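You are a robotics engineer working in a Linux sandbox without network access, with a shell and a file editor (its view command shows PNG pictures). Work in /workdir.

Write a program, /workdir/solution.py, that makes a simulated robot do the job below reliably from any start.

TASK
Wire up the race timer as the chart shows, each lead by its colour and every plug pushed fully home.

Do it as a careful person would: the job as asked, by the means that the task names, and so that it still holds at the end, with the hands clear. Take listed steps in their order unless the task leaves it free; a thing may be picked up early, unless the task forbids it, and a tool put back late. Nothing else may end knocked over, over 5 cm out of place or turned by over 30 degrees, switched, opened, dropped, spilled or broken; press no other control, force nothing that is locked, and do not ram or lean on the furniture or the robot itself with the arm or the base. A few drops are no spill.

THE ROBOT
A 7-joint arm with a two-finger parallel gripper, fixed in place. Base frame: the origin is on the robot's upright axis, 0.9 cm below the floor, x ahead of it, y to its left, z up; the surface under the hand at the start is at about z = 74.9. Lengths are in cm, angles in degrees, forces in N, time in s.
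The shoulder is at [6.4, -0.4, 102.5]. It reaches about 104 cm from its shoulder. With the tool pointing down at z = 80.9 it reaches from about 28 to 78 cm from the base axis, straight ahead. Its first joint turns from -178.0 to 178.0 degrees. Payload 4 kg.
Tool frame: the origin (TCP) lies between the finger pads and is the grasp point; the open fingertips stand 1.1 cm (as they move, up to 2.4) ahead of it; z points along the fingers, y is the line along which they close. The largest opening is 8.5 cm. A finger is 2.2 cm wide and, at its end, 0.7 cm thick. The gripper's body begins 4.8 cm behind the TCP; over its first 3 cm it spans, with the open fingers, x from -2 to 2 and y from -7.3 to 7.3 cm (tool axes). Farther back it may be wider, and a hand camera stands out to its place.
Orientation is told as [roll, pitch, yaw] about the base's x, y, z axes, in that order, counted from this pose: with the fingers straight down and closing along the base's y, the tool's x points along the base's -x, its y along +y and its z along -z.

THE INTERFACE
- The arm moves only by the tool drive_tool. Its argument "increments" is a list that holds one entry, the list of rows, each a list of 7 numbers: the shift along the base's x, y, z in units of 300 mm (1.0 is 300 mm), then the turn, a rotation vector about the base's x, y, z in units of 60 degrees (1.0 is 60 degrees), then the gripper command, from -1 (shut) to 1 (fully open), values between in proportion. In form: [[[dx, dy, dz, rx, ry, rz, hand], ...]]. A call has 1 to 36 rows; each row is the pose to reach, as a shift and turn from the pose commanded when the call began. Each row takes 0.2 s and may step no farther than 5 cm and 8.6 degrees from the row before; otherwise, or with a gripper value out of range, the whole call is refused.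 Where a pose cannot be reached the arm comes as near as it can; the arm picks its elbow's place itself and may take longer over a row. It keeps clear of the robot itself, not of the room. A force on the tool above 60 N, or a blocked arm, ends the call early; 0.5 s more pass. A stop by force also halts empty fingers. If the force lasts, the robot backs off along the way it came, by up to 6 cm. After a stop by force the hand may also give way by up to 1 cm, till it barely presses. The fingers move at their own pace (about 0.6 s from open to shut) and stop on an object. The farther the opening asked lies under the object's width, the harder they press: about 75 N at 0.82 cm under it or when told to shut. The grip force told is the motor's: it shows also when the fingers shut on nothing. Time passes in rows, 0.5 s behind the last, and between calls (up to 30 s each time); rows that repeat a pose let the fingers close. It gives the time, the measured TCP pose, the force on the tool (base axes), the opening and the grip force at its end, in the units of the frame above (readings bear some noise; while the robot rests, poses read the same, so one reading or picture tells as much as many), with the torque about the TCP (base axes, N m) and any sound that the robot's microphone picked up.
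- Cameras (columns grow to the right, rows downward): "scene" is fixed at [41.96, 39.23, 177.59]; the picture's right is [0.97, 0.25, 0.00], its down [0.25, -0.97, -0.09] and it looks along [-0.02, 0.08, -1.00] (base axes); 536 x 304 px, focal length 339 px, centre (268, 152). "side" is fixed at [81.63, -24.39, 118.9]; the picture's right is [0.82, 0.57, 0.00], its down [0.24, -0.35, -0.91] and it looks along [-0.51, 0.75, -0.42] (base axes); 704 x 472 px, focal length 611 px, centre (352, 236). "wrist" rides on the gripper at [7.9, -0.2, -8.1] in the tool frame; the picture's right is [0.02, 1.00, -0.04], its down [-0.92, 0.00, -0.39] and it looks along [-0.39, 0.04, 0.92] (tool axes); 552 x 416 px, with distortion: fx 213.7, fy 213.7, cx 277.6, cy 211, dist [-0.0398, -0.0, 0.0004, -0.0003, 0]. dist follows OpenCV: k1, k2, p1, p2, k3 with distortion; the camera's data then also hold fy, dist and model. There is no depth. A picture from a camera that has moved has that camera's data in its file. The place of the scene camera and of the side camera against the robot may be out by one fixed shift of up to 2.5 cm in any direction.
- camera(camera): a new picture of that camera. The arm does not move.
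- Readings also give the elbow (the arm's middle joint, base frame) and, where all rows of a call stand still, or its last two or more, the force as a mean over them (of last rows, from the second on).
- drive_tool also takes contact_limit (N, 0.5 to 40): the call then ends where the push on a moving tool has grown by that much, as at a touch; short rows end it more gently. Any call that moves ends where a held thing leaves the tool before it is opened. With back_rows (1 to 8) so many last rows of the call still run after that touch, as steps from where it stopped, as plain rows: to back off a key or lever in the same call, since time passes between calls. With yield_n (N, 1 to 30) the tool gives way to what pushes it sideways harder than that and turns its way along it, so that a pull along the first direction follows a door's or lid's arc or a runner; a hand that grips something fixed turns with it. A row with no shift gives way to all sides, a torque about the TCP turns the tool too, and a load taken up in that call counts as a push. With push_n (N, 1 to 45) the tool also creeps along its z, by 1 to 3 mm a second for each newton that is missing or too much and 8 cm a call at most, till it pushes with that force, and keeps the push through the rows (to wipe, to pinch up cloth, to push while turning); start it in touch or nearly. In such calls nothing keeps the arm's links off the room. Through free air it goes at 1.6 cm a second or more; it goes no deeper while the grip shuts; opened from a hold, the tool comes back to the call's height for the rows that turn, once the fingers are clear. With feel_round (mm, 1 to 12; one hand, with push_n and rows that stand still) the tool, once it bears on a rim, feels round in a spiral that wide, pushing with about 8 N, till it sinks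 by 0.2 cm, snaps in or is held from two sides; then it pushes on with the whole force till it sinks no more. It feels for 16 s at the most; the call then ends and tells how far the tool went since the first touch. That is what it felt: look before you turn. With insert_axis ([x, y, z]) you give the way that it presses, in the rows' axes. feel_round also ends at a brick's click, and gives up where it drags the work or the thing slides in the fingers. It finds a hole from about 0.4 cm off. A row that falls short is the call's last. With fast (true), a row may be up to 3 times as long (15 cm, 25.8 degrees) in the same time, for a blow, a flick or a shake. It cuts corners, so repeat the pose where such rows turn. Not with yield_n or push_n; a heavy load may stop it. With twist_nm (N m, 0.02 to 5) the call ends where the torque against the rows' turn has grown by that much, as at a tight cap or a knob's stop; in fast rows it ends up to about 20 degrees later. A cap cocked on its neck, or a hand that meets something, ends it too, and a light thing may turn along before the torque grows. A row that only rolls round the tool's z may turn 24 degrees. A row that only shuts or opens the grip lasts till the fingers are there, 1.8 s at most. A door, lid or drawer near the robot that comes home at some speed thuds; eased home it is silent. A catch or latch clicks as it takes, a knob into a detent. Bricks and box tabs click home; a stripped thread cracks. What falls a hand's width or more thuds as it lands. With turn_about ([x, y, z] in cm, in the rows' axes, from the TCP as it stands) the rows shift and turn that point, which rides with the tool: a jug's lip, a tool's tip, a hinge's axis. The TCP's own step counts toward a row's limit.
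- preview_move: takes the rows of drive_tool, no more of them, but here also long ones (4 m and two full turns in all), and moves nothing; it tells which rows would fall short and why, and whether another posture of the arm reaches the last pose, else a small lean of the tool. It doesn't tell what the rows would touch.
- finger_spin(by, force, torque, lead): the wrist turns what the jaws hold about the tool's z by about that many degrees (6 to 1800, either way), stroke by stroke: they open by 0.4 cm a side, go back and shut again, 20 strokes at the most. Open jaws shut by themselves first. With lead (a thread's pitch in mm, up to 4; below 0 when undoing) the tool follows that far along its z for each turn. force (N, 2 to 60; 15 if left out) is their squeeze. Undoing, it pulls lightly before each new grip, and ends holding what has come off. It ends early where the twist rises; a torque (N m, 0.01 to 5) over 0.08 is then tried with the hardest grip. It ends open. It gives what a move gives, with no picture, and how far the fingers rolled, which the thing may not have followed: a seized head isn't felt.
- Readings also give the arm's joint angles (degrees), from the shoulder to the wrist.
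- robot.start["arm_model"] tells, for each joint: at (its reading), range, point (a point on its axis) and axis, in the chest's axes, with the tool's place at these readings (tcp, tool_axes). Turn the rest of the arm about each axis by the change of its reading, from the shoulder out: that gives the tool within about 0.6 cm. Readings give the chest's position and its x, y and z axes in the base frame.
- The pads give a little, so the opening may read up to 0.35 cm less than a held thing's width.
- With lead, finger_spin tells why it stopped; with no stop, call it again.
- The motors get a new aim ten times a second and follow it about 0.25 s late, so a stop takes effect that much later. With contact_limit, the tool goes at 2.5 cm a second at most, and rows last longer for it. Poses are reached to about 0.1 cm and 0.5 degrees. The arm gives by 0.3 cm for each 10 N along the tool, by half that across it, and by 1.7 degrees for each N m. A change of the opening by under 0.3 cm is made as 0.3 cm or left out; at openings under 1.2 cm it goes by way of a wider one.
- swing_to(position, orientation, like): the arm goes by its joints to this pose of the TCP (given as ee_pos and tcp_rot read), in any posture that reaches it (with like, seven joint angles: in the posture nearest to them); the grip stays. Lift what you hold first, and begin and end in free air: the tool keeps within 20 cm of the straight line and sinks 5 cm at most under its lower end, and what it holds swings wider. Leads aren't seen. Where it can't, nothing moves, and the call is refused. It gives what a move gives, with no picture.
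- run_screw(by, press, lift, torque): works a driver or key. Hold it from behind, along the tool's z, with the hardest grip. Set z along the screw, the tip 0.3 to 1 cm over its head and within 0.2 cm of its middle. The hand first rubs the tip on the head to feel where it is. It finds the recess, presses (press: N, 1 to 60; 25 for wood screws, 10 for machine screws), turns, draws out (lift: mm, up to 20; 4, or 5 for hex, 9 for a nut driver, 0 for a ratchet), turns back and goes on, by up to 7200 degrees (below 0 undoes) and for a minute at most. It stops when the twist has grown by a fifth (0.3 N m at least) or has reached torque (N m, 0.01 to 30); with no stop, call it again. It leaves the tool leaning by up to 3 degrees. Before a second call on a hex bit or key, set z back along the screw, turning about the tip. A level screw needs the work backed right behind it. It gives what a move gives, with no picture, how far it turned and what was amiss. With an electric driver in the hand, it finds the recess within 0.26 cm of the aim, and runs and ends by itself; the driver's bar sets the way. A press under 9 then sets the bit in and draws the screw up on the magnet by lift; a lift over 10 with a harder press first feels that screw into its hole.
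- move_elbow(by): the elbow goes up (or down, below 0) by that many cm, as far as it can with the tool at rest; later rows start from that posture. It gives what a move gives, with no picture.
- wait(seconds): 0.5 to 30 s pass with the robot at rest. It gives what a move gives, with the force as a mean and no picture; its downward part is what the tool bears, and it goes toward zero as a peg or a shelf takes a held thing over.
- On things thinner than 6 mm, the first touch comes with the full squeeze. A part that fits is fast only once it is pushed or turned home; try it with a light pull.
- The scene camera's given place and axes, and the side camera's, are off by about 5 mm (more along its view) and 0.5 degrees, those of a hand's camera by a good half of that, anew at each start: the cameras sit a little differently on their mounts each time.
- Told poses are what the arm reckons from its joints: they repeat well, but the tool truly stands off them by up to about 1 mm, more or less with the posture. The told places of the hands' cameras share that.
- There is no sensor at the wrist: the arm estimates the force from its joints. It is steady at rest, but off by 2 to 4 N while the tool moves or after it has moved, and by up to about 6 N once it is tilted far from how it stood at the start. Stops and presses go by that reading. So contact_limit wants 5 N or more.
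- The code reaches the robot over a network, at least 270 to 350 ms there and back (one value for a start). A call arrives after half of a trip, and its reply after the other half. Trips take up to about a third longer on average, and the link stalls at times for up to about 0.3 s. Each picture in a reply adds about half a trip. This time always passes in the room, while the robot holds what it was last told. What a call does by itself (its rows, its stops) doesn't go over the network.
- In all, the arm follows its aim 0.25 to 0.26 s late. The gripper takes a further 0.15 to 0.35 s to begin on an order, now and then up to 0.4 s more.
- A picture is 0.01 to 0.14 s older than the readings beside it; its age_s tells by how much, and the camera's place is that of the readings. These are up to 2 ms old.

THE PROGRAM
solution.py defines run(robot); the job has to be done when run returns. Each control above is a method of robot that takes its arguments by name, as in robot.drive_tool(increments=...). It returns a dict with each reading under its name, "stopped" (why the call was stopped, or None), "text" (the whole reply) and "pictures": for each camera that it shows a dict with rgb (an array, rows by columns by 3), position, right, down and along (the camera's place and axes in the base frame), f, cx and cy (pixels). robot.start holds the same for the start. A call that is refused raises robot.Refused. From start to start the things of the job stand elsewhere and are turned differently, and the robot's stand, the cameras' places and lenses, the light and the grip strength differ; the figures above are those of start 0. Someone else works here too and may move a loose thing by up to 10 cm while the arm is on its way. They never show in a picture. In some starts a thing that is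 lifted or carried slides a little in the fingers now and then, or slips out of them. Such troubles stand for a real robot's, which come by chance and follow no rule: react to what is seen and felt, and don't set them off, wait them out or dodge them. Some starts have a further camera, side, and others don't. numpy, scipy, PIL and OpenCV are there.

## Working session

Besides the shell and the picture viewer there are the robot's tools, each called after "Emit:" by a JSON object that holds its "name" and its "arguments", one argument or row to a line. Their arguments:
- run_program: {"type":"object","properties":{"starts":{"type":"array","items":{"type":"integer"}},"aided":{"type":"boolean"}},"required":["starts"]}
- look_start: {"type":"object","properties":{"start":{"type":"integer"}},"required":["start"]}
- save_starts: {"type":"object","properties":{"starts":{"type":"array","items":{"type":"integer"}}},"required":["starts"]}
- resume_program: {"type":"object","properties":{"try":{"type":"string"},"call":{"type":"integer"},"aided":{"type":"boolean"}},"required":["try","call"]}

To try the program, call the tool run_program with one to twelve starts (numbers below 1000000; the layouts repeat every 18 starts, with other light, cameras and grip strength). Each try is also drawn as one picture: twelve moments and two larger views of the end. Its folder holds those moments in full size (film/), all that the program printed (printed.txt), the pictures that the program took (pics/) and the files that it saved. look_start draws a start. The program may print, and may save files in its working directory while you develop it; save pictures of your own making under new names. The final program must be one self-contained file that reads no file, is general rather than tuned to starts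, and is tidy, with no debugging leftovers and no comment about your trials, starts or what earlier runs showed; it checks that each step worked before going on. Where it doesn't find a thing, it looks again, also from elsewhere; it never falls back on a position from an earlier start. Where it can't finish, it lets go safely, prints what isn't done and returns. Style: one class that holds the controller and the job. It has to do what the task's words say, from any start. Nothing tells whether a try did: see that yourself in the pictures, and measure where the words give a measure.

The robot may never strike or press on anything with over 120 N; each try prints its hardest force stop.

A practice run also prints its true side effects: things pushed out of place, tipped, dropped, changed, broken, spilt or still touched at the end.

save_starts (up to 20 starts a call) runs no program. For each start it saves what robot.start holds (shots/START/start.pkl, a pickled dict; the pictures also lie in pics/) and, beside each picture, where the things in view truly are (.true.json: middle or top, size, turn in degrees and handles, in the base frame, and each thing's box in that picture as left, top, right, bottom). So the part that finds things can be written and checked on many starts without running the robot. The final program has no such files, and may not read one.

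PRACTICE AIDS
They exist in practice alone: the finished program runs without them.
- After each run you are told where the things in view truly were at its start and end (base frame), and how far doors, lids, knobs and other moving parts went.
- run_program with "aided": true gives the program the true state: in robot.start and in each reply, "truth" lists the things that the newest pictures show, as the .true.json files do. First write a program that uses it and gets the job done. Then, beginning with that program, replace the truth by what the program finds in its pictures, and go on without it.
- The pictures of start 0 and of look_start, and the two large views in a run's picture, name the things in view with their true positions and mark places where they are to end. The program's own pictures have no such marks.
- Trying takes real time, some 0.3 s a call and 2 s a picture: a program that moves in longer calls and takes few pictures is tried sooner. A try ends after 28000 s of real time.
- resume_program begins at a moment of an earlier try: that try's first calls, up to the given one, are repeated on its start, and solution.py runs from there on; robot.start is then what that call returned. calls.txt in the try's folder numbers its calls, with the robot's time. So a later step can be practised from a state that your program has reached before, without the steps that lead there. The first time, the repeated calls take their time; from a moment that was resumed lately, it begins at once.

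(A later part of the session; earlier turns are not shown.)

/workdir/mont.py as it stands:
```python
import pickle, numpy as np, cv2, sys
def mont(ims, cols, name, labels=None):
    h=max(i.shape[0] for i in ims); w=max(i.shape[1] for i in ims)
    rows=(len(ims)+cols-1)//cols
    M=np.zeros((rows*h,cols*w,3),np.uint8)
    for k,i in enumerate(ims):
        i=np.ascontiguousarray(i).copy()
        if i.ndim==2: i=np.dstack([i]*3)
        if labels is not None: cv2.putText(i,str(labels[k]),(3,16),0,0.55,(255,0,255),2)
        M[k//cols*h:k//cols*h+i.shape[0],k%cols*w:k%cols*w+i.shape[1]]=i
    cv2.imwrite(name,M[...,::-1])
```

```bash
cd /workdir && cat src/f_plan.py src/g_job.py src/z_tail.py
```

```text
    # ------------------------------------------------------------------ planning
    # A grip holds a plug's middle at `hold` in the tool frame, its pin turned by `slant` from the fingers' way,
    # away from the camera. With the pin upright, the tool therefore leans by that slant.

    def seat_of(self, name):
        """The middle of a plug's body when it is home in this socket."""
        return self.sockets[name] + UP * (BODY_HALF[2] * self.row.size + SEAT_GAP)

    def pin_length(self, colour):
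        return PINS[colour][0] * self.row.size

    def carry_height(self, colour):
        return self.seat_of("A")[2] + self.pin_length(colour) + 1.3

    def anchor_of(self, colour):
        """Where the lead's other plug is seated, or None."""
        return next((self.seat_of(name) for name in self.wiring[colour] if name in self.seated), None)

    def span_of(self, colour):
        return np.linalg.norm(np.subtract(*(self.sockets[name] for name in self.wiring[colour])))

    def postures(self, positions, axes):
        """The best joint angles for each row of positions with the same axes, and what that posture costs."""
        options = np.array([self.inverse(positions, axes[:, None], swivel, flip)
                            for swivel in (0.0, -30.0, 30.0) for flip in (1, -1)])
        room = self.joint_room(options).min(-1)
        costs = (0.03 * np.abs(options[..., 0, 2]) + 0.02 * np.abs(options[..., 0, 4]) + 0.3 * np.maximum(12 - room, 0)
                 + 0.04 * np.ptp(options, axis=2).max(-1))
        costs = np.where((room > 3) & (self.arm_gap(options).min(-1) > 0.5), costs, np.inf)
        best = costs.argmin(0), np.arange(len(axes))
        return options[best], costs[best]

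    def grips(self, plug, slants, opening, shifts=(0, -0.4, 0.4)):
        """The ways in which the plug can be taken, the best first."""
        side, roll, slant, shift = np.array(list(product((0, 90, 180, 270), (0, -12, 12, -24, 24), slants, shifts))).T
        axes = plug.axes @ self.turn(2, side + roll) @ self.turn(1, slant)
        position = plug.position + np.outer(shift, plug.axes[:, 2]) - axes[..., 2] * 1.5
        lowest = (position[:, 2] + axes[:, 2, 2] * FINGER_TIP - np.abs(axes[:, 2, 0]) * FINGER_HALF_WIDTH
                  - np.abs(axes[:, 2, 1]) * (opening / 2 + 0.6))
        on_housing = self.housing_gap(np.array([*plug.position[:2], self.bench])) < 0
        floor = self.row.origin[2] if on_housing else self.bench
        upward = UP - axes[..., 1] * axes[:, 2, 1:2]
        position += upward * (np.maximum(floor + 0.18 - lowest, 0) / np.maximum(upward[:, 2], 0.05))[:, None]
        hold = self.apply(np.swapaxes(axes, 1, 2), plug.position - position)
        face = np.array(list(product(np.linspace(-0.55, 0.55, 8), [0.0], np.linspace(-1.3, 1.3, 14))))
        face = hold[:, None] + face @ self.turn(1, slant)
        touching = ((np.abs(face[..., 0]) < FINGER_HALF_WIDTH) & (face[..., 2] < FINGER_TIP)).mean(-1)
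        costs = 0.12 * np.abs(roll) + 2 * np.abs(shift) + 25 * np.maximum(0.55 - touching, 0) + 2 * (OPEN - opening)
        keep = (touching > 0.2) & (axes[:, 2, 2] < -0.1)
        position, axes, slant, hold, costs = position[keep], axes[keep], slant[keep], hold[keep], costs[keep]

        stops = np.stack([position - axes[..., 2] * back for back in np.linspace(0, APPROACH, 5)]
                         + [position + UP * LIFT], 1)
        joints, posture_costs = self.postures(stops, axes)
        own = (self.lead_points[plug.colour] - plug.position) @ plug.axes
        own = self.lead_points[plug.colour][self.box_distance(own, BODY_HALF + [0, 0, 0.8]) > 0.7]
        solid, soft = self.hand_gaps(stops[:, :5], axes[:, None], opening, np.vstack([own, self.leads_except(plug.colour)]))
        lifted, hooked = self.hand_gaps(stops[:, 5:], axes[:, None], HOLDING, self.leads_except(plug.colour))
        solid = np.minimum(solid.min(-1), lifted.min(-1))
        costs += (posture_costs + 8 * np.maximum(0.6 - solid, 0) + 10 * np.clip(0.4 - soft.min(-1), 0, 1.5)
                  + 3 * np.clip(0.4 - hooked.min(-1), 0, 1.5) + np.where(solid > 0.1, 0, np.inf))
        return [Record(plug=plug, colour=plug.colour, position=position[k], axes=axes[k], slant=slant[k], hold=hold[k],
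                       opening=opening, before=joints[k, 4], after=joints[k, 5], cost=costs[k])
                for k in np.argsort(costs) if np.isfinite(costs[k])]

    def waiting_place(self, name, colour):
        """Where a plug is held to be looked at before it goes in: off the housing, if that has its colour."""
        painted = any(paint == colour and place == SOCKETS[name] for place, _, paint in HOUSINGS)
        place = self.seat_of(name) + self.row.away * (6.5 if painted else 0.0)
        return np.array([*place[:2], self.carry_height(colour)])

    def twist(self, start, goals):
        """How far the jaws turn about the upright on the way from one posture to each of the others."""
        joints = start + np.nan_to_num(goals - start) * np.linspace(0, 1, 8)[:, None, None]
        return self.wrap(np.diff(self.azimuth(self.forward(joints)[1][..., 1]), axis=0)).sum(0)

    def headings_at(self, name, colour, slant, hold):
        """The headings with which the hand might put a plug into a socket, with their postures and costs."""
        seat, anchor = self.seat_of(name), self.anchor_of(colour)
        headings = self.azimuth(seat - self.shoulder) + np.arange(-130.0, 131, 5)
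        axes = self.leaning(headings, slant)
        home = seat - axes @ hold
        stops = np.stack([home + self.waiting_place(name, colour) - seat, home + UP * self.pin_length(colour),
                          home, home - axes[..., 2] * 3.0], 1)
        joints, costs = self.postures(stops, axes)
        cords = [self.keep_out(colour)] + ([] if anchor is None else [anchor + np.outer((3, 5, 7), UP)])
        solid, soft = (gaps.min(-1) for gaps in self.hand_gaps(stops, axes[:, None], OPEN, np.vstack(cords)))
        askew = np.abs(self.wrap(headings - self.row.heading))
        costs += (6 * np.maximum(0.6 - solid, 0) + np.where(solid > 0.15, 0, np.inf) + 3 * np.clip(1.2 - soft, 0, 4)
                  + 0.025 * askew + 0.1 * np.maximum(askew - 65, 0))
        return headings, joints[:, 0], costs

    def plan_order(self):
        """The order of the sockets that leaves the hand most room; a lead that spans another comes after it."""
        colour_of = {name: colour for colour, names in self.wiring.items() for name in names}
        spans = {colour: sorted(SOCKETS[name] for name in names) for colour, names in self.wiring.items()}

        @cache
        def cost(name, done):
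            self.seated = {other: colour_of[other] for other in done}
            return np.mean([min(self.headings_at(name, colour_of[name], slant, UP * 2.0)[2].min(), 25.0)
                            for slant in (58, 65, 72, 78)])

        orders = [sum(pairs, ()) for colours in permutations(self.wiring)
                  if not any(spans[a][0] < spans[b][0] and spans[b][1] < spans[a][1] for a, b in combinations(colours, 2))
                  for pairs in product(*(permutations(self.wiring[colour]) for colour in colours))]
        best = min(orders, key=lambda order: sum(cost(name, frozenset(order[:k])) for k, name in enumerate(order)))
        self.seated = {}
        return {colour_of[first]: (first, second) for first, second in zip(best[::2], best[1::2])}

    def seating(self, grip, name):
        """The best heading for putting a gripped plug into a socket."""
        headings, joints, costs = self.headings_at(name, grip.colour, grip.slant, grip.hold)
        costs += (0.012 * np.abs(np.nan_to_num(joints - grip.after)).max(-1)
                  + 0.04 * np.maximum(np.abs(self.twist(grip.after, joints)) - 70, 0))
        best = costs.argmin()
        return Record(grip=grip, socket=name, heading=headings[best], joints=joints[best], cost=grip.cost + costs[best])

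    def plan_seating(self, plug, name):
        """The best way to take the plug and put it into this socket, or None."""
        grips = [grip for opening in (OPEN, NARROW) for grip in self.grips(plug, (30, 40, 50, 58, 65, 72, 78, 83, 88), opening)]
        for grip in grips:
            grip.cost += max(0.1 * (62 - grip.slant), 0.1 * (grip.slant - 72), 0.3 * (grip.slant - 78), 0)
        grips.sort(key=lambda grip: grip.cost)
        varied = []
        for grip in grips:
            if all(grip.slant != other.slant or grip.axes[:, 1] @ other.axes[:, 1] < 0.8 for other in varied):
                varied.append(grip)
        plans = [self.seating(grip, name) for grip in varied[:16]]
        return min((plan for plan in plans if np.isfinite(plan.cost)), key=lambda plan: plan.cost, default=None)

    def moved_to(self, joints, hold, places):
        """The postures changed at the shoulder and the elbow so that the held point comes to these places."""
        def held(angles):
            position, axes, _ = self.forward(angles)
            return position + axes @ hold

        steps = np.eye(7)[[0, 1, 3]]
        for _ in range(5):
            now = held(joints)
            slopes = np.stack([held(joints + step) - now for step in steps], -1)
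            joints = joints + np.clip(self.apply(np.linalg.pinv(slopes, 0.02), places - now), -15, 15) @ steps
        return joints

    def route_costs(self, routes, grip):
        """Rates routes (rows of postures) for carrying a plug."""
        shares = np.linspace(0, 1, 6)[:, None]
        joints = (routes[:, :-1, None] * (1 - shares) + routes[:, 1:, None] * shares).reshape(len(routes), -1, 7)
        leads = self.keep_out(grip.colour)
        leads = leads[leads[:, 2] > self.bench + 2.0]
        solid, soft = self.posture_gaps(joints, HOLDING, leads)
        position, axes, _ = self.forward(joints)
        places, pin = position + axes @ grip.hold, axes @ self.turn(1, -grip.slant)[:, 2]
        plug = places[..., None, :] + pin[..., None, :] * np.linspace(-1, 0.9 + self.pin_length(grip.colour), 4)[:, None]
        solid = np.minimum(solid, np.minimum(self.solid_gap(plug), plug[..., 2] - self.bench).min(-1) - 0.8)
        soft = np.minimum(soft, self.lead_gap(plug, 0.8, leads))
        costs = (40 * np.maximum(np.minimum(solid[:, [0, -1]].min(-1), 1.0) - solid.min(-1), 0)
                 + np.where(solid[:, 1:].min(-1) < 0, 100, 0) + 3 * np.clip(1.5 - soft.min(-1), 0, 4)
                 + 6 * np.clip(1.5 - soft, 0, 4).mean(-1) + 0.25 * np.linalg.norm(np.diff(places, axis=1), axis=-1).sum(-1)
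                 + 1.5 * np.maximum(places[..., 2].max(-1) - self.carry_height(grip.colour) - 2.0, 0)
                 + 0.02 * np.abs(np.diff(routes, axis=1)).max(-1).sum(-1)
                 + np.where(self.joint_room(routes[:, 1:]).min(-1) > 2, 0, 500))
        anchor = self.anchor_of(grip.colour)
        if anchor is not None:
            spans = np.linalg.norm(places - anchor, axis=-1)
            costs += 5 * np.maximum(spans.max(-1) - spans[:, [0, -1]].max(-1) - 0.7, 0)
            costs += 1.5 * np.maximum(0.75 * spans[:, [0, -1]].min(-1) - spans.min(-1), 0)
        return costs

    def plan_route(self, start, goal, grip):
        """Postures by which a held plug gets to the goal: low, clear of things and without straining its cord."""
        position, axes, _ = self.forward(np.array([start, goal]))
        first, last = np.c_[position + axes @ grip.hold, [0.0, 1.0]]
        legs = int(np.clip(max(np.abs(goal - start)[:6].max() / 32, np.linalg.norm(last - first) / 6) + 1, 2, 7))
        t = np.linspace(0, 1, legs + 1)[:, None]
        blend = np.hstack([(1 - t) ** 3, 3 * t * (1 - t) ** 2, 3 * t * t * (1 - t), t ** 3])
        guide = np.linspace(first, last, 4)
        guide[1:3, 2] = self.carry_height(grip.colour) + 1.0
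        for width in (1.0, 1.0, 0.7, 0.5, 0.3):
            guides = np.tile(guide, (40, 1, 1))
            guides[1:, 1:3] += self.random.normal(size=(39, 2, 4)) * [5.0, 5.0, 2.5, 0.3] * width
            curves = blend @ guides
            routes = self.moved_to(start + (goal - start) * np.clip(curves[..., 3:], 0, 1), grip.hold, curves[..., :3])
            costs = self.route_costs(routes, grip)
            guide = guides[costs.argmin()]
        return routes[costs.argmin()] if costs.min() < 100 else None

    def plan_laying(self, plug):
        """The best way to take a plug and lay it where it can be taken well for plugging in, or None."""
        grips = [grip for opening in (OPEN, NARROW)
                 for grip in self.grips(plug, np.r_[50:136:10, -130:-49:10], opening, (0, -0.5, -1.0, 0.5))]
        if not grips:
            return None
        grip = min(grips, key=lambda grip: grip.cost + 0.01 * abs(grip.before[6]))
        count, uniform = 1500, self.random.uniform
        along = (plug.position - self.row.origin) @ self.row.way
        spots = np.c_[uniform(8, 22, count), np.clip(along + uniform(-24, 24, count), -42, 50), np.zeros(count)]
        places = self.row.origin + spots @ self.row.axes.T
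        places[:, 2] = self.bench + BODY_HALF[0] * self.row.size
        lying = self.turn(2, uniform(-180, 180, count)) @ self.turn(1, 90.0)
        axes = lying @ self.turn(2, 0.0 if grip.slant > 0 else 180.0) @ self.turn(1, grip.slant)
        down = places - axes @ grip.hold
        lowest = down[0, 2] + axes[0, 2, 2] * FINGER_TIP - abs(axes[0, 2, 0]) * FINGER_HALF_WIDTH
        down[:, 2] += max(0.1, self.bench + 0.2 - lowest)
        joints, costs = self.postures(np.stack([down + UP * LIFT, down, down - axes[..., 2] * 3], 1), axes)
        again = lying @ self.turn(1, 72.0)
        retake = places - again[..., 2] * 2.2
        outward = self.level(self.azimuth(places - self.shoulder)) * 2.5
        costs += self.postures(np.stack([retake, retake + outward - again[..., 2] * APPROACH], 1), again)[1]
        others = self.keep_out(plug.colour)
        for position, tool in ((down, axes), (retake, again)):
            solid, soft = self.hand_gaps(position, tool, OPEN, others)
            costs += np.where(solid > 0.3, 0, np.inf) + 4 * np.clip(1.5 - soft, 0, 3)
        ends = places[:, None] + lying[:, None, :, 2] * np.linspace(-5, 1.5 + self.pin_length(plug.colour), 7)[:, None]
        costs += (4 * np.clip(1.0 - self.lead_gap(ends, 0.8, others), 0, 3) + 5 * np.maximum(3.0 - self.solid_gap(ends).min(-1), 0)
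                  + 0.25 * np.linalg.norm(places - plug.position, axis=-1) + 0.04 * np.abs(self.twist(grip.after, joints[:, 0])))
        anchor = self.anchor_of(plug.colour)
        if anchor is not None:
            span = max(np.linalg.norm(plug.position - anchor), self.span_of(plug.colour))
            costs += 3 * np.maximum(np.linalg.norm(places - anchor, axis=-1) - span, 0)
        best = costs.argmin()
        if np.isinf(costs[best]):
            return None
        return Record(grip=grip, socket=None, joints=joints[best, 0], place=places[best], cost=grip.cost + costs[best])

    # ------------------------------------------------------------------ handling a plug

    def holding(self):
        return 1.0 < self.reading["grip_width"] < 1.85

    def open_sockets(self, colour):
        return [name for name in self.wiring[colour] if name not in self.seated]

    def locate(self, colour):
        """Looks for the lead's loose plugs, from more and more places until they are all found."""
        wanted, anchor = len(self.open_sockets(colour)), self.anchor_of(colour)
        middle = np.mean([self.sockets[name] for name in self.wiring[colour]], 0) + self.row.away * 13
        if anchor is not None and self.span_of(colour) < 15:
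            middle = anchor + self.row.away * 8
        middle[2] = self.bench + 1.0
        views, plugs = [], []
        for aside, beyond, turned, tilt in SEARCH_VIEWS:
            target = middle + self.row.way * aside + self.row.away * beyond
            wish = self.leaning(self.row.heading + turned / 2, tilt) @ self.turn(0, turned / 2)
            views.append(self.look_at(target, 27, spread=0.3, wish=wish))
            if len(views) >= 3:
                plugs = self.find_plugs(views, colour, middle, 34)[:wanted]
                if len(plugs) == wanted or (plugs and len(views) >= 5):
                    break
        self.trace_leads(views, middle, 30)
        return plugs, views

    def inspect(self, plug, views):
        """Measures a plug anew from close by; gives None if it isn't there."""
        close = []
        for _ in range(1 if plug.flat else 2):
            close.append(self.look_at(plug.position, 18, views[-2:] + close, spread=0.5, colour=plug.colour))
        plug = self.plug_at(views + close, plug.colour, plug.position)
        self.trace_leads(views + close, plug.position, 12)
        return plug if plug.flaw < 0.3 else None

    def plan_for(self, plug, name):
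        """Plugs in directly where that is easy; otherwise lays the plug better first."""
        plans = [self.plan_seating(plug, name)]
        if plans[0] is None or plans[0].cost > 16:
            plans.append(self.plan_laying(plug))
            if plans[1]:
                plans[1].cost += 10 + 10 * self.layings[name]
        return min(filter(None, plans), key=lambda plan: plan.cost, default=None)

    def take(self, grip):
        """Grips the plug and lifts it; tells whether it is in the hand."""
        plug = grip.plug
        if not self.travel(grip.before):
            return False
        view = self.photo()
        self.drive(opening=grip.opening)
        self.drive(grip.position, grip.axes, step=0.5, contact_limit=8)
        self.drive(opening=0.0)
        if self.holding():
            self.photo()
            self.drive(self.aim_position + UP * LIFT, step=1.0)
        if not self.holding():
            self.let_go()
        return self.holding()

    def let_go(self):
        """Opens the jaws and draws them back."""
        self.drive(opening=OPEN)
        self.drive(self.aim_position - self.aim_axes[:, 2] * 3.0, step=1.0)

    def carry(self, grip, goal):
        """Takes the held plug to a posture; tells whether it got there."""
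        route = self.plan_route(self.joints(), goal, grip)
        return route is not None and all(self.swing(joints) and self.holding() for joints in route[1:])

    def lay_down(self, plan):
        self.drive(self.aim_position - UP * LIFT, step=0.5, contact_limit=8)
        self.let_go()

    def plug_in(self, plan):
        """Puts the held plug into its socket and pushes it home; tells whether it took."""
        grip, name = plan.grip, plan.socket
        pin = self.pin_length(grip.colour)
        hold, slant, flaw = self.fit_held(self.photo(), grip)
        axes = self.leaning(plan.heading, grip.slant)
        home = self.seat_of(name) - axes @ grip.hold
        self.drive(home + UP * (pin + 1.0), axes, step=1.0)
        self.note(name, home, 'hover')
        self.drive(home - UP * 0.3, axes, step=0.25, contact_limit=8)
        snapped = "snap" in str(self.reading.get("heard"))
        self.note(name, home, 'down')
        if not snapped and self.measured_pose()[0][2] - home[2] > pin - 0.6:
            self.drive(rest=5, push_n=25, feel_round=5, insert_axis=[0, 0, -1])
            snapped = "snap" in str(self.reading.get("heard"))
            self.note(name, home, 'feel')
        self.drive(np.array([*self.aim_position[:2], home[2] - 0.9]), step=0.15, contact_limit=15 if snapped else 35)
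        snapped |= "snap" in str(self.reading.get("heard"))
        self.note(name, home, 'push')
        self.let_go()
        self.note(name, home, 'free')
        return snapped

    def serve(self, colour):
        """One attempt to get the lead's next plug in, or at least to where it can be taken better."""
        name = self.open_sockets(colour)[0]
        plugs, views = self.locate(colour)
        if not plugs:
            return
        other = next(self.sockets[socket] for socket in self.wiring[colour] if socket != name)
        plug = self.inspect(max(plugs, key=lambda plug: plug.position @ (self.sockets[name] - other)), views)
        plan = plug and self.plan_for(plug, name)
        if not plan or not self.take(plan.grip):
            return
        if not self.carry(plan.grip, plan.joints):
            self.let_go()
        elif plan.socket is None:
            self.layings[name] += 1
            self.lay_down(plan)
        elif self.plug_in(plan):
            self.seated[name] = colour

    # ------------------------------------------------------------------ the job

    def run(self):
        self.drive(opening=OPEN)
        if not self.survey():
            print("Not done: the timer's sockets or the chart were not found, so nothing is wired.")
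            return
        self.wiring = self.plan_order()
        for colour in self.wiring:
            for _ in range(5):
                if self.open_sockets(colour):
                    self.serve(colour)
        print("DONE", self.seated)

def run(robot):
    RaceTimerJob(robot).run()
```

```bash
cd /workdir && cat dev.py exp.py mk.sh ld.py
```

```text
import pickle, time, os
np.set_printoptions(precision=2,suppress=True,linewidth=220)
_print=print
_logf=[]
def dprint(*a):
    if not _logf: _logf.append(open('dev.txt','w'))
    _print(*a,file=_logf[0],flush=True)
class Spy:
    def __init__(s,robot):
        s.r=robot; s.start=dict(robot.start); s.Refused=robot.Refused; s.truth=robot.start.get('truth'); s.n=0; s.t=0; s.wall=0
    def __getattr__(s,name):
        f=getattr(s.r,name)
        def g(**kw):
            t=time.time(); s.n+=1
            try: l=f(**kw)
            except s.Refused as e:
                dprint('  #%d REFUSED'%s.n,name,e,np.array(kw.get('like',[]))); raise
            s.wall+=time.time()-t
            if l.get('truth'): s.truth=l['truth']
            if 'ee_pos' in l:
                s.t=l['time_s']
                ex={k:v for k,v in l.items() if k not in ('text','truth','pictures','time_s','ee_pos','tcp_rot','wrist_force','ft_torque','grip_width','gripper_force','joint angles','elbow','chest position','chest axes','mean force') and v is not None and not k.startswith(('joints allow','stopped in'))}
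                if 'stopped' in ex: ex['stopped']=ex['stopped'].split('; the comm')[0]
                dprint('  #%d'%s.n,name[:5],'t',l['time_s'],l['ee_pos'],'F',l['wrist_force'],'g',l['grip_width'],'q',np.round(l['joint angles']).astype(int).tolist(),('dq %.0f'%np.abs(np.array(kw['like'])-l['joint angles']).max()) if 'like' in kw else '',{k:v for k,v in kw.items() if k in('contact_limit','push_n','feel_round')} or '',ex or '')
            return l
        return g
class Dev(RaceTimerJob):
    def __init__(s,robot):
        s.log=[]; s.tag=''
        globals()['print']=lambda *a:(_print(*a),dprint(*a))
        super().__init__(Spy(robot))
    def photo(s):
        v=super().photo(); s.log.append(dict(view=dict(vars(v)),n=s.robot.n,tag=s.tag,truth=s.robot.truth)); dprint('  #%d photo %d'%(s.robot.n,len(s.log)-1)); v.index=len(s.log)-1; return v
    def dump(s):
        st={k:v for k,v in vars(s).items() if k not in('robot','log','pixel_rays')}
        pickle.dump(dict(log=s.log,state=st,start=s.robot.start),open('log.pkl','wb'))
        print('robot wall %.0f cpu %.0f'%(s.robot.wall,time.process_time()))
class Exp(Dev):
    def true(s,colour):
        out=[]
        for t in s.robot.truth or []:
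            if t['name']==colour+' plug': out.append(t)
        return out
    def nearest(s,colour,p):
        T=s.true(colour)
        return min(T,key=lambda t:np.linalg.norm(np.array(t['centre'])-p)) if T else None
    def desc(s,p):
        if p is None: return 'None'
        c=p.position+p.axes[:,2]*(PINS[p.colour][0]-0.9)/2*s.row.size; t=s.nearest(p.colour,c)
        return '%s %s az%.0f tilt%.0f flat=%d flaw %.2f'%(p.colour,(p.position-s.row.origin)@s.row.axes,s.wrap(s.azimuth(p.axes[:,2])-s.row.heading),np.degrees(np.arccos(-p.axes[2,2])),p.flat,p.flaw)+(' err %s truetilt %s'%(c-t['centre'],t.get('tilt')) if t else '')
    def locate(s,colour):
        s.tag='loc '+colour; P,V=super().locate(colour); dprint('LOCATE',len(V),*['\n     '+s.desc(p) for p in P]); return P,V
    def inspect(s,*a):
        s.tag='insp'; p=super().inspect(*a); dprint('INSPECT',s.desc(p)); s.log[-1]['plug']=p; return p
    def take(s,g):
        s.tag='take'; n=len(s.log); r=super().take(g); dprint('TAKE',r)
        for l in s.log[n:]: l['grip']=Record(**vars(g))
        return r
    def plan_for(s,plug,name):
        p=super().plan_for(plug,name)
        dprint('PLAN',name,p and 'socket %s cost %.1f/%.1f slant %d hold %s open %.1f toolz %s head %.0f'%(p.socket,p.grip.cost,p.cost,p.grip.slant,p.grip.hold,p.grip.opening,p.grip.axes[:,2]@s.row.axes,s.wrap(getattr(p,'heading',np.nan)-s.row.heading))); return p
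    def plan_route(s,a,b,g):
        r=super().plan_route(a,b,g); dprint('ROUTE',None if r is None else (len(r),s.route_costs(r[None],g))); return r
    def plan_order(s):
        o=super().plan_order(); dprint('ORDER',o); return o
    def fit_held(s,view,grip):
        r=super().fit_held(view,grip); s.log[-1]['grip']=Record(**vars(grip)); s.log[-1]['tag']='held'; dprint('HELD',grip.hold,grip.slant,'->',r); return r
    def plug_in(s,plan):
        s.tag='in'; s.cur=plan; r=super().plug_in(plan); print(plan.socket,r,'t',s.robot.t); return r
    def note(s,name,home,what):
        dz=s.measured_pose()[0]-home; s.tag=what; s.photo(); c=s.cur.grip.colour; t=s.nearest(c,s.seat_of(name))
        dprint('NOTE',what,name,'tool-home',dz,'true body bottom - ring',t and np.array(t['centre'])-s.sockets[name]+UP*((PINS[c][0]-0.9)/2-1.5)*s.row.size,t and t.get('tilt'))
def run(robot):
    j=Exp(robot)
    try: j.run()
    finally: j.dump()
cat src/[a-y]_*.py dev.py ${1:-exp.py} > solution.py; cat src/[a-y]_*.py dev.py > core.py; python3 -m py_compile solution.py
from core import *
from mont import mont
import sys,glob
def load(d):
    D=pickle.load(open(d+'/log.pkl','rb'))
    j=RaceTimerJob(Record(start=D['start'],Refused=Exception)); vars(j).update(D['state']); j.set_row(j.row.origin,j.row.way,j.row.size)
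    V=[]
    for k,l in enumerate(D['log']):
        v=Record(**l['view']); v.tag=l['tag']; v.truth=l['truth']; v.n=l['n']; v.index=k; v.layers=None; j.place_view(v,j.mount_error); V.append(v)
    return j,V
if __name__=='__main__':
    j,V=load(sys.argv[1]); 
    if len(sys.argv)>2: V=eval('V[%s]'%sys.argv[2]) if ':' in sys.argv[2] else [V[int(k)] for k in sys.argv[2].split(',')]
    mont([v.rgb for v in V],3 if len(V)<=9 else 4,'v/a.png',['%d %s'%(v.index,v.tag) for v in V])
RUNS=sorted(glob.glob('runs/00[78]_*'),key=lambda d:int(d.split('start')[1]))
def true_plugs(j,V):
    out=[]
    for v in V:
        for t in v.truth or []:
            if 'plug' in t['name'] and all(np.linalg.norm(np.array(t['centre'])-o.raw)>1 for o in out):
                c=t['name'].split()[0]; a=j.level(t['yaw']-90.); ti=np.radians(t['tilt']); d=a*np.sin(ti)-UP*np.cos(ti)
                y=np.cross(UP,a)
                out.append(Record(colour=c,raw=np.array(t['centre']),position=np.array(t['centre'])-d*(PINS[c][0]-0.9)/2*j.row.size,axes=np.array([np.cross(y,d),y,d]).T,size=t['size'],tilt=t['tilt']))
    return out
def show_layer(j,v,c,plugs=()):
    L=j.layer(v,c); im=(v.rgb*0.6).astype(np.uint8)
    im[~L.known]=(90,0,90); im[L.clear<500]//=2; im[L.faint]=(0,160,160); 
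    a=(L.cover*L.known)[...,None]; im=(im*(1-a)+255*a).astype(np.uint8)
    for p in plugs: draw(j,v,im,p)
    return im
def draw(j,v,im,p,s=1,o=(0,0),col=(255,0,255)):
    h=BODY_HALF*j.row.size; P=np.vstack([np.array(list(product((-1,1),repeat=3)))*h,[0,0,h[2]],[0,0,h[2]+PINS[p.colour][0]*j.row.size]])
    px=(j.project(v,p.position+P@p.axes.T)[0]-o+.5)*s-.5
    for a,b in [(a,a+st) for st in(1,2,4) for a in range(8) if not a&st]+[(8,9)]:
        cv2.line(im,tuple((px[a]*16).astype(int).tolist()),tuple((px[b]*16).astype(int).tolist()),col,1,cv2.LINE_AA,4)
```

```bash
cd /workdir && grep -v "swing\|photo" runs/009_start5/dev.txt | sed -E "s/ q \[[^]]*\]//; s/'stopped': //; s/drive t //" | cut -c1-200 | head -230
```

```text
  #1 1.7 [44.82, 10.53, 110.08] F [0.0, -0.1, -0.1] g 2.81   
ORDER {'yellow': ('SUPPLY', 'A'), 'blue': ('D', 'DISPLAY'), 'red': ('GOAL', 'C'), 'green': ('START', 'B')}
LOCATE 3 
     yellow [14.47 20.44 -3.46] az118 tilt90 flat=1 flaw 0.17 err [-0.14 -0.06 -0.08] truetilt 90 
     yellow [10.05 17.84 -3.46] az103 tilt90 flat=1 flaw 0.17 err [-0.12  0.01 -0.08] truetilt 90
INSPECT yellow [14.5  20.49 -3.46] az119 tilt90 flat=1 flaw 0.16 err [-0.14 -0.   -0.08] truetilt 90
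PLAN SUPPLY socket None cost 0.2/12.6 slant -90 hold [-0.   -0.    1.83] open 2.8 toolz [ 0.  0. -1.] head nan
  #34 102.1 [36.11, 48.98, 80.55] F [-0.5, -2.1, -0.3] g 2.81   
  #35 104.5 [36.1, 48.98, 76.57] F [-1.1, -2.5, 1.8] g 2.81  {'contact_limit': 8} 
  #36 106.2 [36.09, 48.96, 76.53] F [-1.1, -2.7, 2.0] g 1.48   
  #38 108.3 [36.08, 48.95, 79.59] F [0.7, -2.4, -0.5] g 1.48   
TAKE True
ROUTE (3, array([1.48]))
  #41 113.4 [38.78, 52.97, 76.67] F [-1.7, -2.5, 0.4] g 1.48  {'contact_limit': 8} 
  #42 114.9 [38.78, 52.96, 76.65] F [-1.6, -2.4, 0.7] g 2.84   
  #43 116.5 [38.75, 52.98, 79.64] F [-0.2, -1.5, 1.3] g 2.84   
LOCATE 3 
     yellow [18.98 22.27 -3.46] az125 tilt90 flat=1 flaw 0.19 err [-0.15 -0.01 -0.08] truetilt 90 
     yellow [13.24 16.63 -3.46] az134 tilt90 flat=1 flaw 0.20 err [-0.11 -0.02 -0.08] truetilt 90
INSPECT yellow [18.98 22.34 -3.44] az125 tilt87 flat=0 flaw 0.28 err [-0.19  0.04 -0.07] truetilt 90
PLAN SUPPLY socket SUPPLY cost 10.9/21.3 slant 65 hold [ 0.38 -0.    2.44] open 2.8 toolz [-0.35  0.21 -0.91] head 77
  #57 161.5 [41.06, 53.33, 80.73] F [-2.7, -1.7, 1.6] g 2.84   
  #58 164.0 [39.43, 53.21, 77.09] F [-1.8, -2.5, 2.2] g 2.84  {'contact_limit': 8} 
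  #59 165.7 [39.43, 53.2, 77.14] F [-1.2, -1.7, 3.6] g 1.52   
  #61 167.8 [39.44, 53.22, 80.13] F [-0.2, -2.2, 0.5] g 1.52   
TAKE True
ROUTE (6, array([9.02]))
HELD [ 0.38 -0.    2.44] 65.0 -> (array([ 0.46, -0.02,  2.65]), np.float64(114.97456945750503), np.float64(0.19447525597334242))
  #68 183.8 [22.17, 42.76, 82.52] F [0.1, -2.8, 1.0] g 1.52   
NOTE hover SUPPLY tool-home [0.01 0.03 1.99] true body bottom - ring [ 0.09 -0.04  2.16] 4
  #70 187.1 [22.21, 42.88, 81.06] F [-1.0, 1.1, -0.4] g 1.52  {'contact_limit': 8} {'stopped in row 9: the force on the tool changed by as much as was asked'}
NOTE down SUPPLY tool-home [0.05 0.15 0.53] true body bottom - ring [0.09 0.06 0.76] 4
  #72 196.3 [22.33, 42.71, 80.28] F [-1.9, -2.2, 1.1] g 1.52  {'push_n': 25, 'feel_round': 5} {'stopped in row 6: it sank and bears again, or is held from two sides', 'the tool went since the first to
NOTE feel SUPPLY tool-home [ 0.17 -0.02 -0.25] true body bottom - ring [ 0.19 -0.04  0.16] 1
  #74 198.9 [22.33, 42.71, 80.28] F [-1.5, -1.7, 0.9] g 1.52  {'contact_limit': 15} {'stopped in row 5: the force on the tool changed by as much as was asked'}
NOTE push SUPPLY tool-home [ 0.17 -0.02 -0.25] true body bottom - ring [ 0.19 -0.04  0.16] 1
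  #76 200.7 [22.32, 42.71, 80.28] F [-2.0, -2.2, 0.2] g 2.84   
  #77 202.4 [23.44, 40.13, 81.38] F [-1.7, -1.2, 0.0] g 2.84   
NOTE free SUPPLY tool-home [ 1.28 -2.6   0.85] true body bottom - ring [ 0.19 -0.04  0.16] 1
SUPPLY True t 202.4
LOCATE 3 
     yellow [ 0.05 25.48  1.83] az168 tilt1 flat=0 flaw 0.23 err [-0.15  0.05  0.17] truetilt 1
INSPECT yellow [ 0.02 25.47  1.87] az-90 tilt1 flat=0 flaw 0.24 err [-0.16  0.02  0.2 ] truetilt 1
PLAN A socket None cost 5.8/22.6 slant 70 hold [-0.94 -0.    1.84] open 2.8 toolz [ 0.19  0.92 -0.36] head nan
  #96 249.2 [23.29, 40.2, 83.04] F [-1.6, -0.7, 0.4] g 2.84   
  #97 251.6 [21.87, 43.66, 81.59] F [-0.3, -1.2, -1.8] g 2.84  {'contact_limit': 8} 
  #98 253.3 [21.87, 43.69, 81.62] F [-0.7, -1.5, -1.2] g 1.52   
  #100 255.5 [21.82, 43.65, 84.64] F [-1.6, 0.4, -0.3] g 1.52   {'heard': 'pop'}
TAKE True
ROUTE None
  #101 257.0 [21.84, 43.66, 84.63] F [-1.4, 0.4, -0.1] g 2.84   
  #102 258.5 [22.98, 41.05, 85.67] F [-1.1, -1.0, -0.6] g 2.84   
LOCATE 3 
     yellow [12.01 19.05 -3.2 ] az-118 tilt86 flat=0 flaw 0.16 err [-0.13  0.03  0.17] truetilt 90
INSPECT yellow [12.02 19.03 -3.46] az-120 tilt90 flat=1 flaw 0.17 err [-0.12  0.02 -0.08] truetilt 90
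PLAN A socket A cost 0.6/13.9 slant 72 hold [0.19 0.   2.1 ] open 2.8 toolz [-0.15 -0.27 -0.95] head 127
  #119 297.6 [34.74, 48.04, 80.61] F [-0.7, -1.7, 1.6] g 2.84   
  #120 300.2 [34.79, 46.81, 76.72] F [0.1, -1.6, 2.7] g 2.84  {'contact_limit': 8} 
  #121 302.1 [34.79, 46.83, 76.79] F [-0.2, -1.6, 3.1] g 1.48   
  #123 304.4 [34.88, 46.86, 79.77] F [-2.1, -2.1, 1.0] g 1.48   
TAKE True
ROUTE (4, array([6.2]))
HELD [0.19 0.   2.1 ] 72.0 -> (array([-0.26, -0.04,  3.02]), np.float64(117.1679258093868), np.float64(0.2071760366957041))
  #128 316.5 [28.62, 36.42, 82.35] F [-0.9, -2.5, -0.2] g 1.52   
NOTE hover A tool-home [0.01 0.02 2.04] true body bottom - ring [0.03 0.03 2.16] 1
  #130 319.6 [28.65, 36.41, 80.94] F [-1.2, -2.2, -1.0] g 1.48  {'contact_limit': 8} {'stopped in row 9: the force on the tool changed by as much as was asked'}
NOTE down A tool-home [0.04 0.01 0.63] true body bottom - ring [ 0.13 -0.07  0.76] 0
  #132 332.0 [29.01, 36.3, 80.37] F [-2.7, -4.2, 0.2] g 1.48  {'push_n': 25, 'feel_round': 5} {'stopped in row 6: it sank and bears again, or is held from two sides', 'the tool went since the first to
NOTE feel A tool-home [ 0.4  -0.1   0.06] true body bottom - ring [ 0.33 -0.17  0.46] 8
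  #134 334.9 [29.05, 36.29, 80.33] F [-3.2, -6.9, 19.2] g 1.48  {'contact_limit': 35} 
NOTE push A tool-home [ 0.44 -0.11  0.02] true body bottom - ring [ 0.43 -0.17  0.46] 9
  #136 337.3 [29.05, 36.29, 80.33] F [-2.9, -3.6, 0.6] g 2.84   
  #137 338.7 [31.85, 35.39, 79.87] F [-3.5, -4.0, 0.6] g 2.84   
NOTE free A tool-home [ 3.24 -1.01 -0.44] true body bottom - ring [ 0.23 -0.17  0.46] 4
A False t 338.7
LOCATE 3 
     yellow [ 0.06 15.77  2.01] az-163 tilt2 flat=0 flaw 0.23 err [-0.06 -0.07  0.04] truetilt 3
INSPECT yellow [ 0.04 15.79  2.05] az100 tilt5 flat=0 flaw 0.25 err [-0.09 -0.05  0.08] truetilt 3
PLAN A socket A cost 3.9/7.7 slant 30 hold [ 0.  -0.   1.5] open 2.8 toolz [-0.35 -0.3  -0.89] head -63
  #159 400.0 [27.49, 39.39, 85.1] F [-0.5, -3.1, 2.6] g 2.84   
  #160 402.7 [26.99, 37.58, 81.57] F [-2.2, -0.5, 2.0] g 2.84  {'contact_limit': 8} 
  #161 404.4 [27.02, 37.62, 81.62] F [-1.6, -0.5, 2.5] g 1.52   
  #163 406.6 [26.96, 37.58, 84.58] F [-0.5, -1.2, -0.2] g 1.52   
TAKE True
ROUTE (3, array([1.19]))
HELD [ 0.  -0.   1.5] 30.0 -> (array([-1.81,  0.06,  2.92]), np.float64(-10.265983172606209), np.float64(0.49358270788643704))
  #167 412.6 [26.03, 37.47, 83.14] F [1.0, -2.6, 2.8] g 1.48   
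NOTE hover A tool-home [0.01 0.03 2.  ] true body bottom - ring [0.03 0.03 2.06] 2
  #169 415.6 [26.01, 37.48, 81.98] F [0.9, -3.5, 2.2] g 1.48  {'contact_limit': 8} {'stopped in row 8: the force on the tool changed by as much as was asked'}
NOTE down A tool-home [-0.01  0.04  0.84] true body bottom - ring [0.03 0.13 0.86] 2
  #171 422.4 [25.94, 37.41, 81.21] F [-0.4, -1.4, 2.4] g 1.48  {'push_n': 25, 'feel_round': 5} {'stopped in row 6: it sank and bears again, or is held from two sides', 'the tool went since the first t
NOTE feel A tool-home [-0.08 -0.03  0.07] true body bottom - ring [0.03 0.03 0.16] 3
  #173 425.1 [25.94, 37.41, 81.21] F [-0.4, -1.3, 2.1] g 1.48  {'contact_limit': 15} {'stopped in row 7: the force on the tool changed by as much as was asked'}
NOTE push A tool-home [-0.08 -0.03  0.07] true body bottom - ring [0.03 0.03 0.16] 3
  #175 427.1 [25.94, 37.41, 81.21] F [-0.4, -1.4, 1.8] g 2.84   
  #176 428.6 [24.61, 38.18, 83.75] F [-0.3, -1.7, 0.3] g 2.84   
NOTE free A tool-home [-1.41  0.74  2.61] true body bottom - ring [0.03 0.03 0.16] 3
A True t 428.6
LOCATE 3 
     blue [ 10.44 -15.71  -3.18] az-155 tilt89 flat=0 flaw 0.20 err [-0.09  0.04  0.2 ] truetilt 90 
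     blue [ 17.01 -24.48  -3.16] az-165 tilt87 flat=0 flaw 0.20 err [-0.15  0.12  0.2 ] truetilt 87
INSPECT blue [ 10.47 -15.62  -3.46] az-155 tilt90 flat=1 flaw 0.20 err [-0.11  0.13 -0.08] truetilt 90
PLAN D socket D cost 0.6/6.5 slant 72 hold [ 0.19 -0.    2.1 ] open 2.8 toolz [-0.28 -0.13 -0.95] head 31
  #194 468.2 [53.99, 18.35, 80.58] F [0.4, -3.1, 2.4] g 2.84   
  #195 470.6 [53.36, 17.23, 76.76] F [-0.2, -1.4, 3.1] g 2.84  {'contact_limit': 8} 
  #196 472.3 [53.37, 17.24, 76.8] F [-0.2, -1.1, 3.3] g 1.48   
  #198 474.4 [53.37, 17.24, 79.76] F [-1.4, -2.7, 0.5] g 1.48   
TAKE True
ROUTE (6, array([7.37]))
HELD [ 0.19 -0.    2.1 ] 72.0 -> (array([-0.43, -0.04,  3.29]), np.float64(117.0220198361583), np.float64(0.22664071919267856))
  #205 489.3 [43.83, 8.83, 82.78] F [0.6, -4.2, 0.5] g 1.48   
NOTE hover D tool-home [-0.01  0.02  2.47] true body bottom - ring [0.01 0.02 2.59] 1
  #207 492.6 [43.97, 8.81, 81.12] F [1.2, -3.7, -4.6] g 1.48  {'contact_limit': 8} {'stopped in row 10: the force on the tool changed by as much as was asked'}
NOTE down D tool-home [0.13 0.   0.81] true body bottom - ring [ 0.11 -0.08  0.99] 1
  #209 496.3 [43.9, 8.75, 80.67] F [-0.1, -9.6, 21.1] g 1.48  {'contact_limit': 35} 
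NOTE push D tool-home [ 0.06 -0.06  0.36] true body bottom - ring [ 0.11 -0.08  0.49] 1
  #211 498.8 [43.9, 8.74, 80.69] F [1.0, -3.9, -0.2] g 2.84   
  #212 500.2 [42.65, 6.24, 80.5] F [0.8, -4.0, -0.8] g 2.84   
NOTE free D tool-home [-1.19 -2.57  0.19] true body bottom - ring [ 0.11 -0.08  0.49] 1
D False t 500.2
LOCATE 3 
     blue [  6.57 -22.11  -2.55] az-128 tilt67 flat=0 flaw 0.18 err [-0.05  0.06  0.01] truetilt 67 
     blue [  0.05 -15.99   2.17] az-104 tilt4 flat=0 flaw 0.20 err [-0.05  0.08  0.17] truetilt 1
INSPECT blue [  0.05 -15.96   2.12] az-85 tilt2 flat=0 flaw 0.22 err [-0.08  0.12  0.12] truetilt 1
PLAN D socket D cost 2.2/6.5 slant 72 hold [-0.  -0.   1.5] open 2.8 toolz [ 0.82  0.48 -0.32] head 31
  #236 560.0 [42.52, 6.03, 82.1] F [-0.5, -3.3, 0.6] g 2.84   
  #237 562.5 [44.11, 9.47, 80.81] F [-0.7, -2.0, 0.1] g 2.84  {'contact_limit': 8} 
  #238 564.2 [44.12, 9.43, 80.85] F [0.2, -2.0, 0.8] g 1.52   
  #240 566.4 [44.11, 9.41, 83.81] F [-0.6, -0.2, -1.7] g 1.52   
TAKE True
ROUTE (3, array([0.35]))
HELD [-0.  -0.   1.5] 72.0 -> (array([-0.95, -0.06,  2.88]), np.float64(119.56520299665898), np.float64(0.30353789458836505))
  #244 571.5 [44.07, 9.44, 82.76] F [-1.7, -2.5, 0.6] g 1.52   
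NOTE hover D tool-home [-0.03  0.06  2.45] true body bottom - ring [-0.09 -0.08  2.49] 1
  #246 574.6 [44.17, 9.35, 81.36] F [-1.7, -4.4, 1.6] g 1.52  {'contact_limit': 8} {'stopped in row 9: the force on the tool changed by as much as was asked'}
NOTE down D tool-home [ 0.07 -0.03  1.05] true body bottom - ring [ 0.01 -0.08  1.09] 1
  #248 580.6 [44.12, 9.25, 80.74] F [-0.8, -1.9, 1.2] g 1.48  {'push_n': 25, 'feel_round': 5} {'stopped in row 6: it sank and bears again, or is held from two sides', 'the tool went since the first to
NOTE feel D tool-home [ 0.02 -0.13  0.43] true body bottom - ring [ 0.01 -0.18  0.49] 3
  #250 583.8 [44.12, 9.23, 80.73] F [-3.0, -6.5, 30.7] g 1.48  {'contact_limit': 35} 
NOTE push D tool-home [ 0.02 -0.15  0.42] true body bottom - ring [ 0.01 -0.18  0.49] 3
  #252 586.1 [44.13, 9.23, 80.73] F [-0.9, -1.9, 0.7] g 2.84   
  #253 587.9 [42.91, 6.58, 80.21] F [0.0, -4.0, -1.2] g 2.84   
NOTE free D tool-home [-1.19 -2.8  -0.1 ] true body bottom - ring [ 0.01 -0.18  0.49] 2
D False t 587.9
LOCATE 3 
     blue [  6.37 -22.    -2.53] az-126 tilt75 flat=0 flaw 0.22 err [-0.17  0.12  0.18] truetilt 70 
     blue [  0.1  -16.06   2.36] az-35 tilt14 flat=0 flaw 0.23 err [0.19 0.17 0.36] truetilt 2
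INSPECT blue [ -0.05 -16.04   2.2 ] az32 tilt1 flat=0 flaw 0.21 err [-0.01  0.1   0.19] truetilt 2
PLAN D socket D cost 3.6/7.1 slant 83 hold [-0.   0.   1.5] open 2.8 toolz [ 0.92  0.38 -0.11] head 26
  #274 648.0 [41.72, 6.0, 80.95] F [-0.5, -0.9, -1.0] g 2.84   
  #275 650.7 [43.84, 9.38, 80.57] F [0.8, -3.5, 0.5] g 2.84  {'contact_limit': 8} 
  #276 652.3 [43.92, 9.3, 80.6] F [2.7, -4.8, 1.0] g 1.52   
  #278 654.5 [43.82, 9.41, 83.52] F [0.6, -2.4, -0.5] g 1.52   
TAKE True
ROUTE (3, array([0.31]))
HELD [-0.   0.   1.5] 83.0 -> (array([-0.7 , -0.07,  2.46]), np.float64(115.18817403091253), np.float64(0.18828114859194367))
  #282 659.2 [43.93, 9.42, 82.46] F [-0.6, -3.2, 0.3] g 1.48   
NOTE hover D tool-home [-0.03  0.04  2.43] true body bottom - ring [0.01 0.02 2.39] 0
  #284 662.1 [43.98, 9.32, 81.43] F [-1.5, -3.7, -0.7] g 1.48  {'contact_limit': 8} {'stopped in row 8: the force on the tool changed by as much as was asked'}
NOTE down D tool-home [ 0.02 -0.06  1.4 ] true body bottom - ring [ 0.01 -0.08  1.39] 0
  #286 668.4 [43.96, 9.14, 80.49] F [0.1, -4.0, 0.5] g 1.48  {'push_n': 25, 'feel_round': 5} {'stopped in row 6: it sank and bears again, or is held from two sides', 'the tool went since the first tou
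NOTE feel D tool-home [ 0.   -0.24  0.46] true body bottom - ring [ 0.01 -0.18  0.49] 3
  #288 671.7 [43.96, 9.14, 80.46] F [-3.1, -8.4, 25.9] g 1.48  {'contact_limit': 35} 
NOTE push D tool-home [ 0.   -0.24  0.43] true body bottom - ring [ 0.01 -0.18  0.49] 3
  #290 674.1 [43.98, 9.14, 80.4] F [-1.1, -5.4, -0.9] g 2.84   
  #291 675.8 [42.5, 6.73, 79.45] F [0.8, -0.2, 3.7] g 2.84   
NOTE free D tool-home [-1.46 -2.65 -0.58] true body bottom - ring [ 0.11 -0.18  0.39] 1
D False t 675.8
LOCATE 3 
     blue [  6.39 -22.01  -2.66] az-126 tilt75 flat=0 flaw 0.19 err [-0.14  0.12  0.05] truetilt 73 
     blue [  0.05 -15.85   2.37] az64 tilt11 flat=0 flaw 0.30 err [-0.15  0.37  0.47] truetilt 1
INSPECT blue [ -0.04 -16.     2.12] az-127 tilt3 flat=0 flaw 0.24 err [-0.13  0.12  0.21] truetilt 1
PLAN D socket D cost 3.2/7.9 slant 58 hold [0.  0.  1.5] open 2.8 toolz [-0.33  0.77 -0.55] head 61
  #313 727.5 [48.52, 8.17, 83.37] F [-1.3, -1.3, 1.6] g 2.84   
  #314 730.0 [45.72, 9.96, 81.17] F [-1.7, -1.1, 0.6] g 2.84  {'contact_limit': 8} 
  #315 731.4 [45.86, 10.06, 81.11] F [0.7, 0.2, 0.9] g 1.52   
  #317 733.6 [45.67, 9.93, 84.15] F [-1.7, -2.0, 0.6] g 1.52   
TAKE True
ROUTE (3, array([1.33]))
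HELD [0.  0.  1.5] 58.0 -> (array([-0.67, -0.06,  2.49]), np.float64(62.10225777893512), np.float64(0.27765880104909857))
  #321 739.9 [44.84, 9.43, 83.09] F [-1.3, -1.5, 0.7] g 1.52   
NOTE hover D tool-home [0.03 0.02 2.45] true body bottom - ring [ 0.01 -0.08  2.39] 2
  #323 743.0 [44.88, 9.32, 81.79] F [-0.7, -2.9, 2.5] g 1.48  {'contact_limit': 8} {'stopped in row 9: the force on the tool changed by as much as was asked'}
NOTE down D tool-home [ 0.07 -0.09  1.15] true body bottom - ring [ 0.11 -0.18  1.09] 2
  #325 761.0 [45.15, 9.34, 81.32] F [-10.5, -7.4, 9.9] g 1.48  {'push_n': 25, 'feel_round': 5} {'the tool went since the first touch': [0.25, 0.04, -0.47]}
NOTE feel D tool-home [ 0.34 -0.07  0.68] true body bottom - ring [ 0.21 -0.18  0.59] 4
  #327 764.5 [45.14, 9.29, 81.29] F [-13.7, -11.0, 43.2] g 1.48  {'contact_limit': 35} 
NOTE push D tool-home [ 0.33 -0.12  0.65] true body bottom - ring [ 0.21 -0.18  0.59] 4
  #329 767.3 [45.14, 9.29, 81.3] F [1.1, -1.3, 0.1] g 2.84   
  #330 768.9 [46.17, 6.88, 81.06] F [-1.7, -1.2, -1.3] g 2.84   
NOTE free D tool-home [ 1.36 -2.53  0.42] true body bottom - ring [ 0.21 -0.18  0.59] 4
D False t 768.9
LOCATE 3 
     blue [  6.42 -22.6   -2.88] az-120 tilt83 flat=0 flaw 0.16 err [-0.05  0.14  0.07] truetilt 82 
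     blue [  0.17 -16.12   2.32] az-166 tilt2 flat=0 flaw 0.24 err [0.   0.15 0.22] truetilt 4
INSPECT blue [  0.14 -16.16   2.32] az118 tilt5 flat=0 flaw 0.30 err [-0.01  0.12  0.22] truetilt 4
PLAN D socket D cost 2.0/5.0 slant 65 hold [-0.36  0.    1.67] open 2.8 toolz [ 0.25  0.9  -0.37] head 66
  #349 812.5 [46.59, 5.78, 82.94] F [0.5, -2.4, 0.0] g 2.84   
  #350 814.9 [45.32, 9.26, 81.43] F [-0.2, -3.2, 0.8] g 2.84  {'contact_limit': 8} 
  #351 816.6 [45.37, 9.3, 81.48] F [-0.7, -2.4, 0.9] g 1.52   
  #353 818.8 [45.37, 9.3, 84.46] F [-2.4, -1.2, -2.6] g 1.52   
TAKE True
ROUTE (3, array([0.43]))
HELD [-0.36  0.    1.67] 65.0 -> (array([-1.08, -0.06,  2.51]), np.float64(75.62474462416074), np.float64(0.2456704651330765))
  #357 824.0 [44.89, 9.33, 83.42] F [-1.0, -1.6, -0.8] g 1.52   
NOTE hover D tool-home [-0.05 -0.01  2.54] true body bottom - ring [ 0.01 -0.08  2.49] 1
  #359 827.1 [44.96, 9.37, 82.0] F [-0.1, -1.7, 0.0] g 1.48  {'contact_limit': 8} {'stopped in row 9: the force on the tool changed by as much as was asked'}
NOTE down D tool-home [0.02 0.03 1.12] true body bottom - ring [ 0.01 -0.08  1.09] 1
  #361 831.1 [45.05, 9.23, 81.0] F [-1.3, -2.0, 0.5] g 1.48  {'push_n': 25, 'feel_round': 5} {'stopped in row 6: it sank and bears again, or is held from two sides', 'the tool went since the first tou
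NOTE feel D tool-home [ 0.11 -0.11  0.12] true body bottom - ring [ 0.11 -0.18  0.09] 2
  #363 833.6 [45.05, 9.23, 81.0] F [-1.8, -2.0, 0.6] g 1.48  {'contact_limit': 15} {'stopped in row 6: the force on the tool changed by as much as was asked'}
NOTE push D tool-home [ 0.11 -0.11  0.12] true body bottom - ring [ 0.11 -0.18  0.09] 2
  #365 835.7 [45.05, 9.23, 81.01] F [-1.5, -2.2, 0.3] g 2.84   
  #366 837.4 [45.53, 6.49, 82.2] F [-1.8, -1.8, -1.6] g 2.84   
NOTE free D tool-home [ 0.59 -2.85  1.32] true body bottom - ring [ 0.11 -0.18  0.09] 2
D True t 837.4
LOCATE 3 
     red [ 6.86  1.99 -3.23] az117 tilt92 flat=0 flaw 0.15 err [-0.02  0.    0.2 ] truetilt 90 
     red [  8.92 -33.59  -3.46] az-155 tilt90 flat=1 flaw 0.16 err [-0.07  0.03 -0.08] truetilt 90
INSPECT red [  8.95 -33.57  -3.46] az-155 tilt90 flat=1 flaw 0.13 err [-0.06  0.07 -0.08] truetilt 90
PLAN GOAL socket GOAL cost 0.6/5.7 slant 72 hold [0.19 0.   2.1 ] open 2.8 toolz [-0.28 -0.13 -0.95] head -1
  #384 878.2 [62.89, 2.67, 80.57] F [-1.3, -2.8, 0.6] g 2.84   
  #385 880.9 [62.2, 1.59, 76.76] F [0.2, -2.4, 2.1] g 2.84  {'contact_limit': 8} 
  #386 882.6 [62.22, 1.6, 76.81] F [0.4, -2.3, 2.4] g 1.48   
  #388 884.8 [62.22, 1.63, 79.82] F [-0.6, -0.5, 2.0] g 1.48   
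TAKE True
ROUTE (6, array([6.03]))
HELD [0.19 0.   2.1 ] 72.0 -> (array([-0.22, -0.09,  3.  ]), np.float64(117.08211560782553), np.float64(0.18893079088296674))
  #395 901.1 [53.99, -6.58, 84.4] F [0.7, -3.5, -0.1] g 1.48   
NOTE hover GOAL tool-home [0.   0.01 4.09] true body bottom - ring [ 0.01 -0.05  4.29] 1
```

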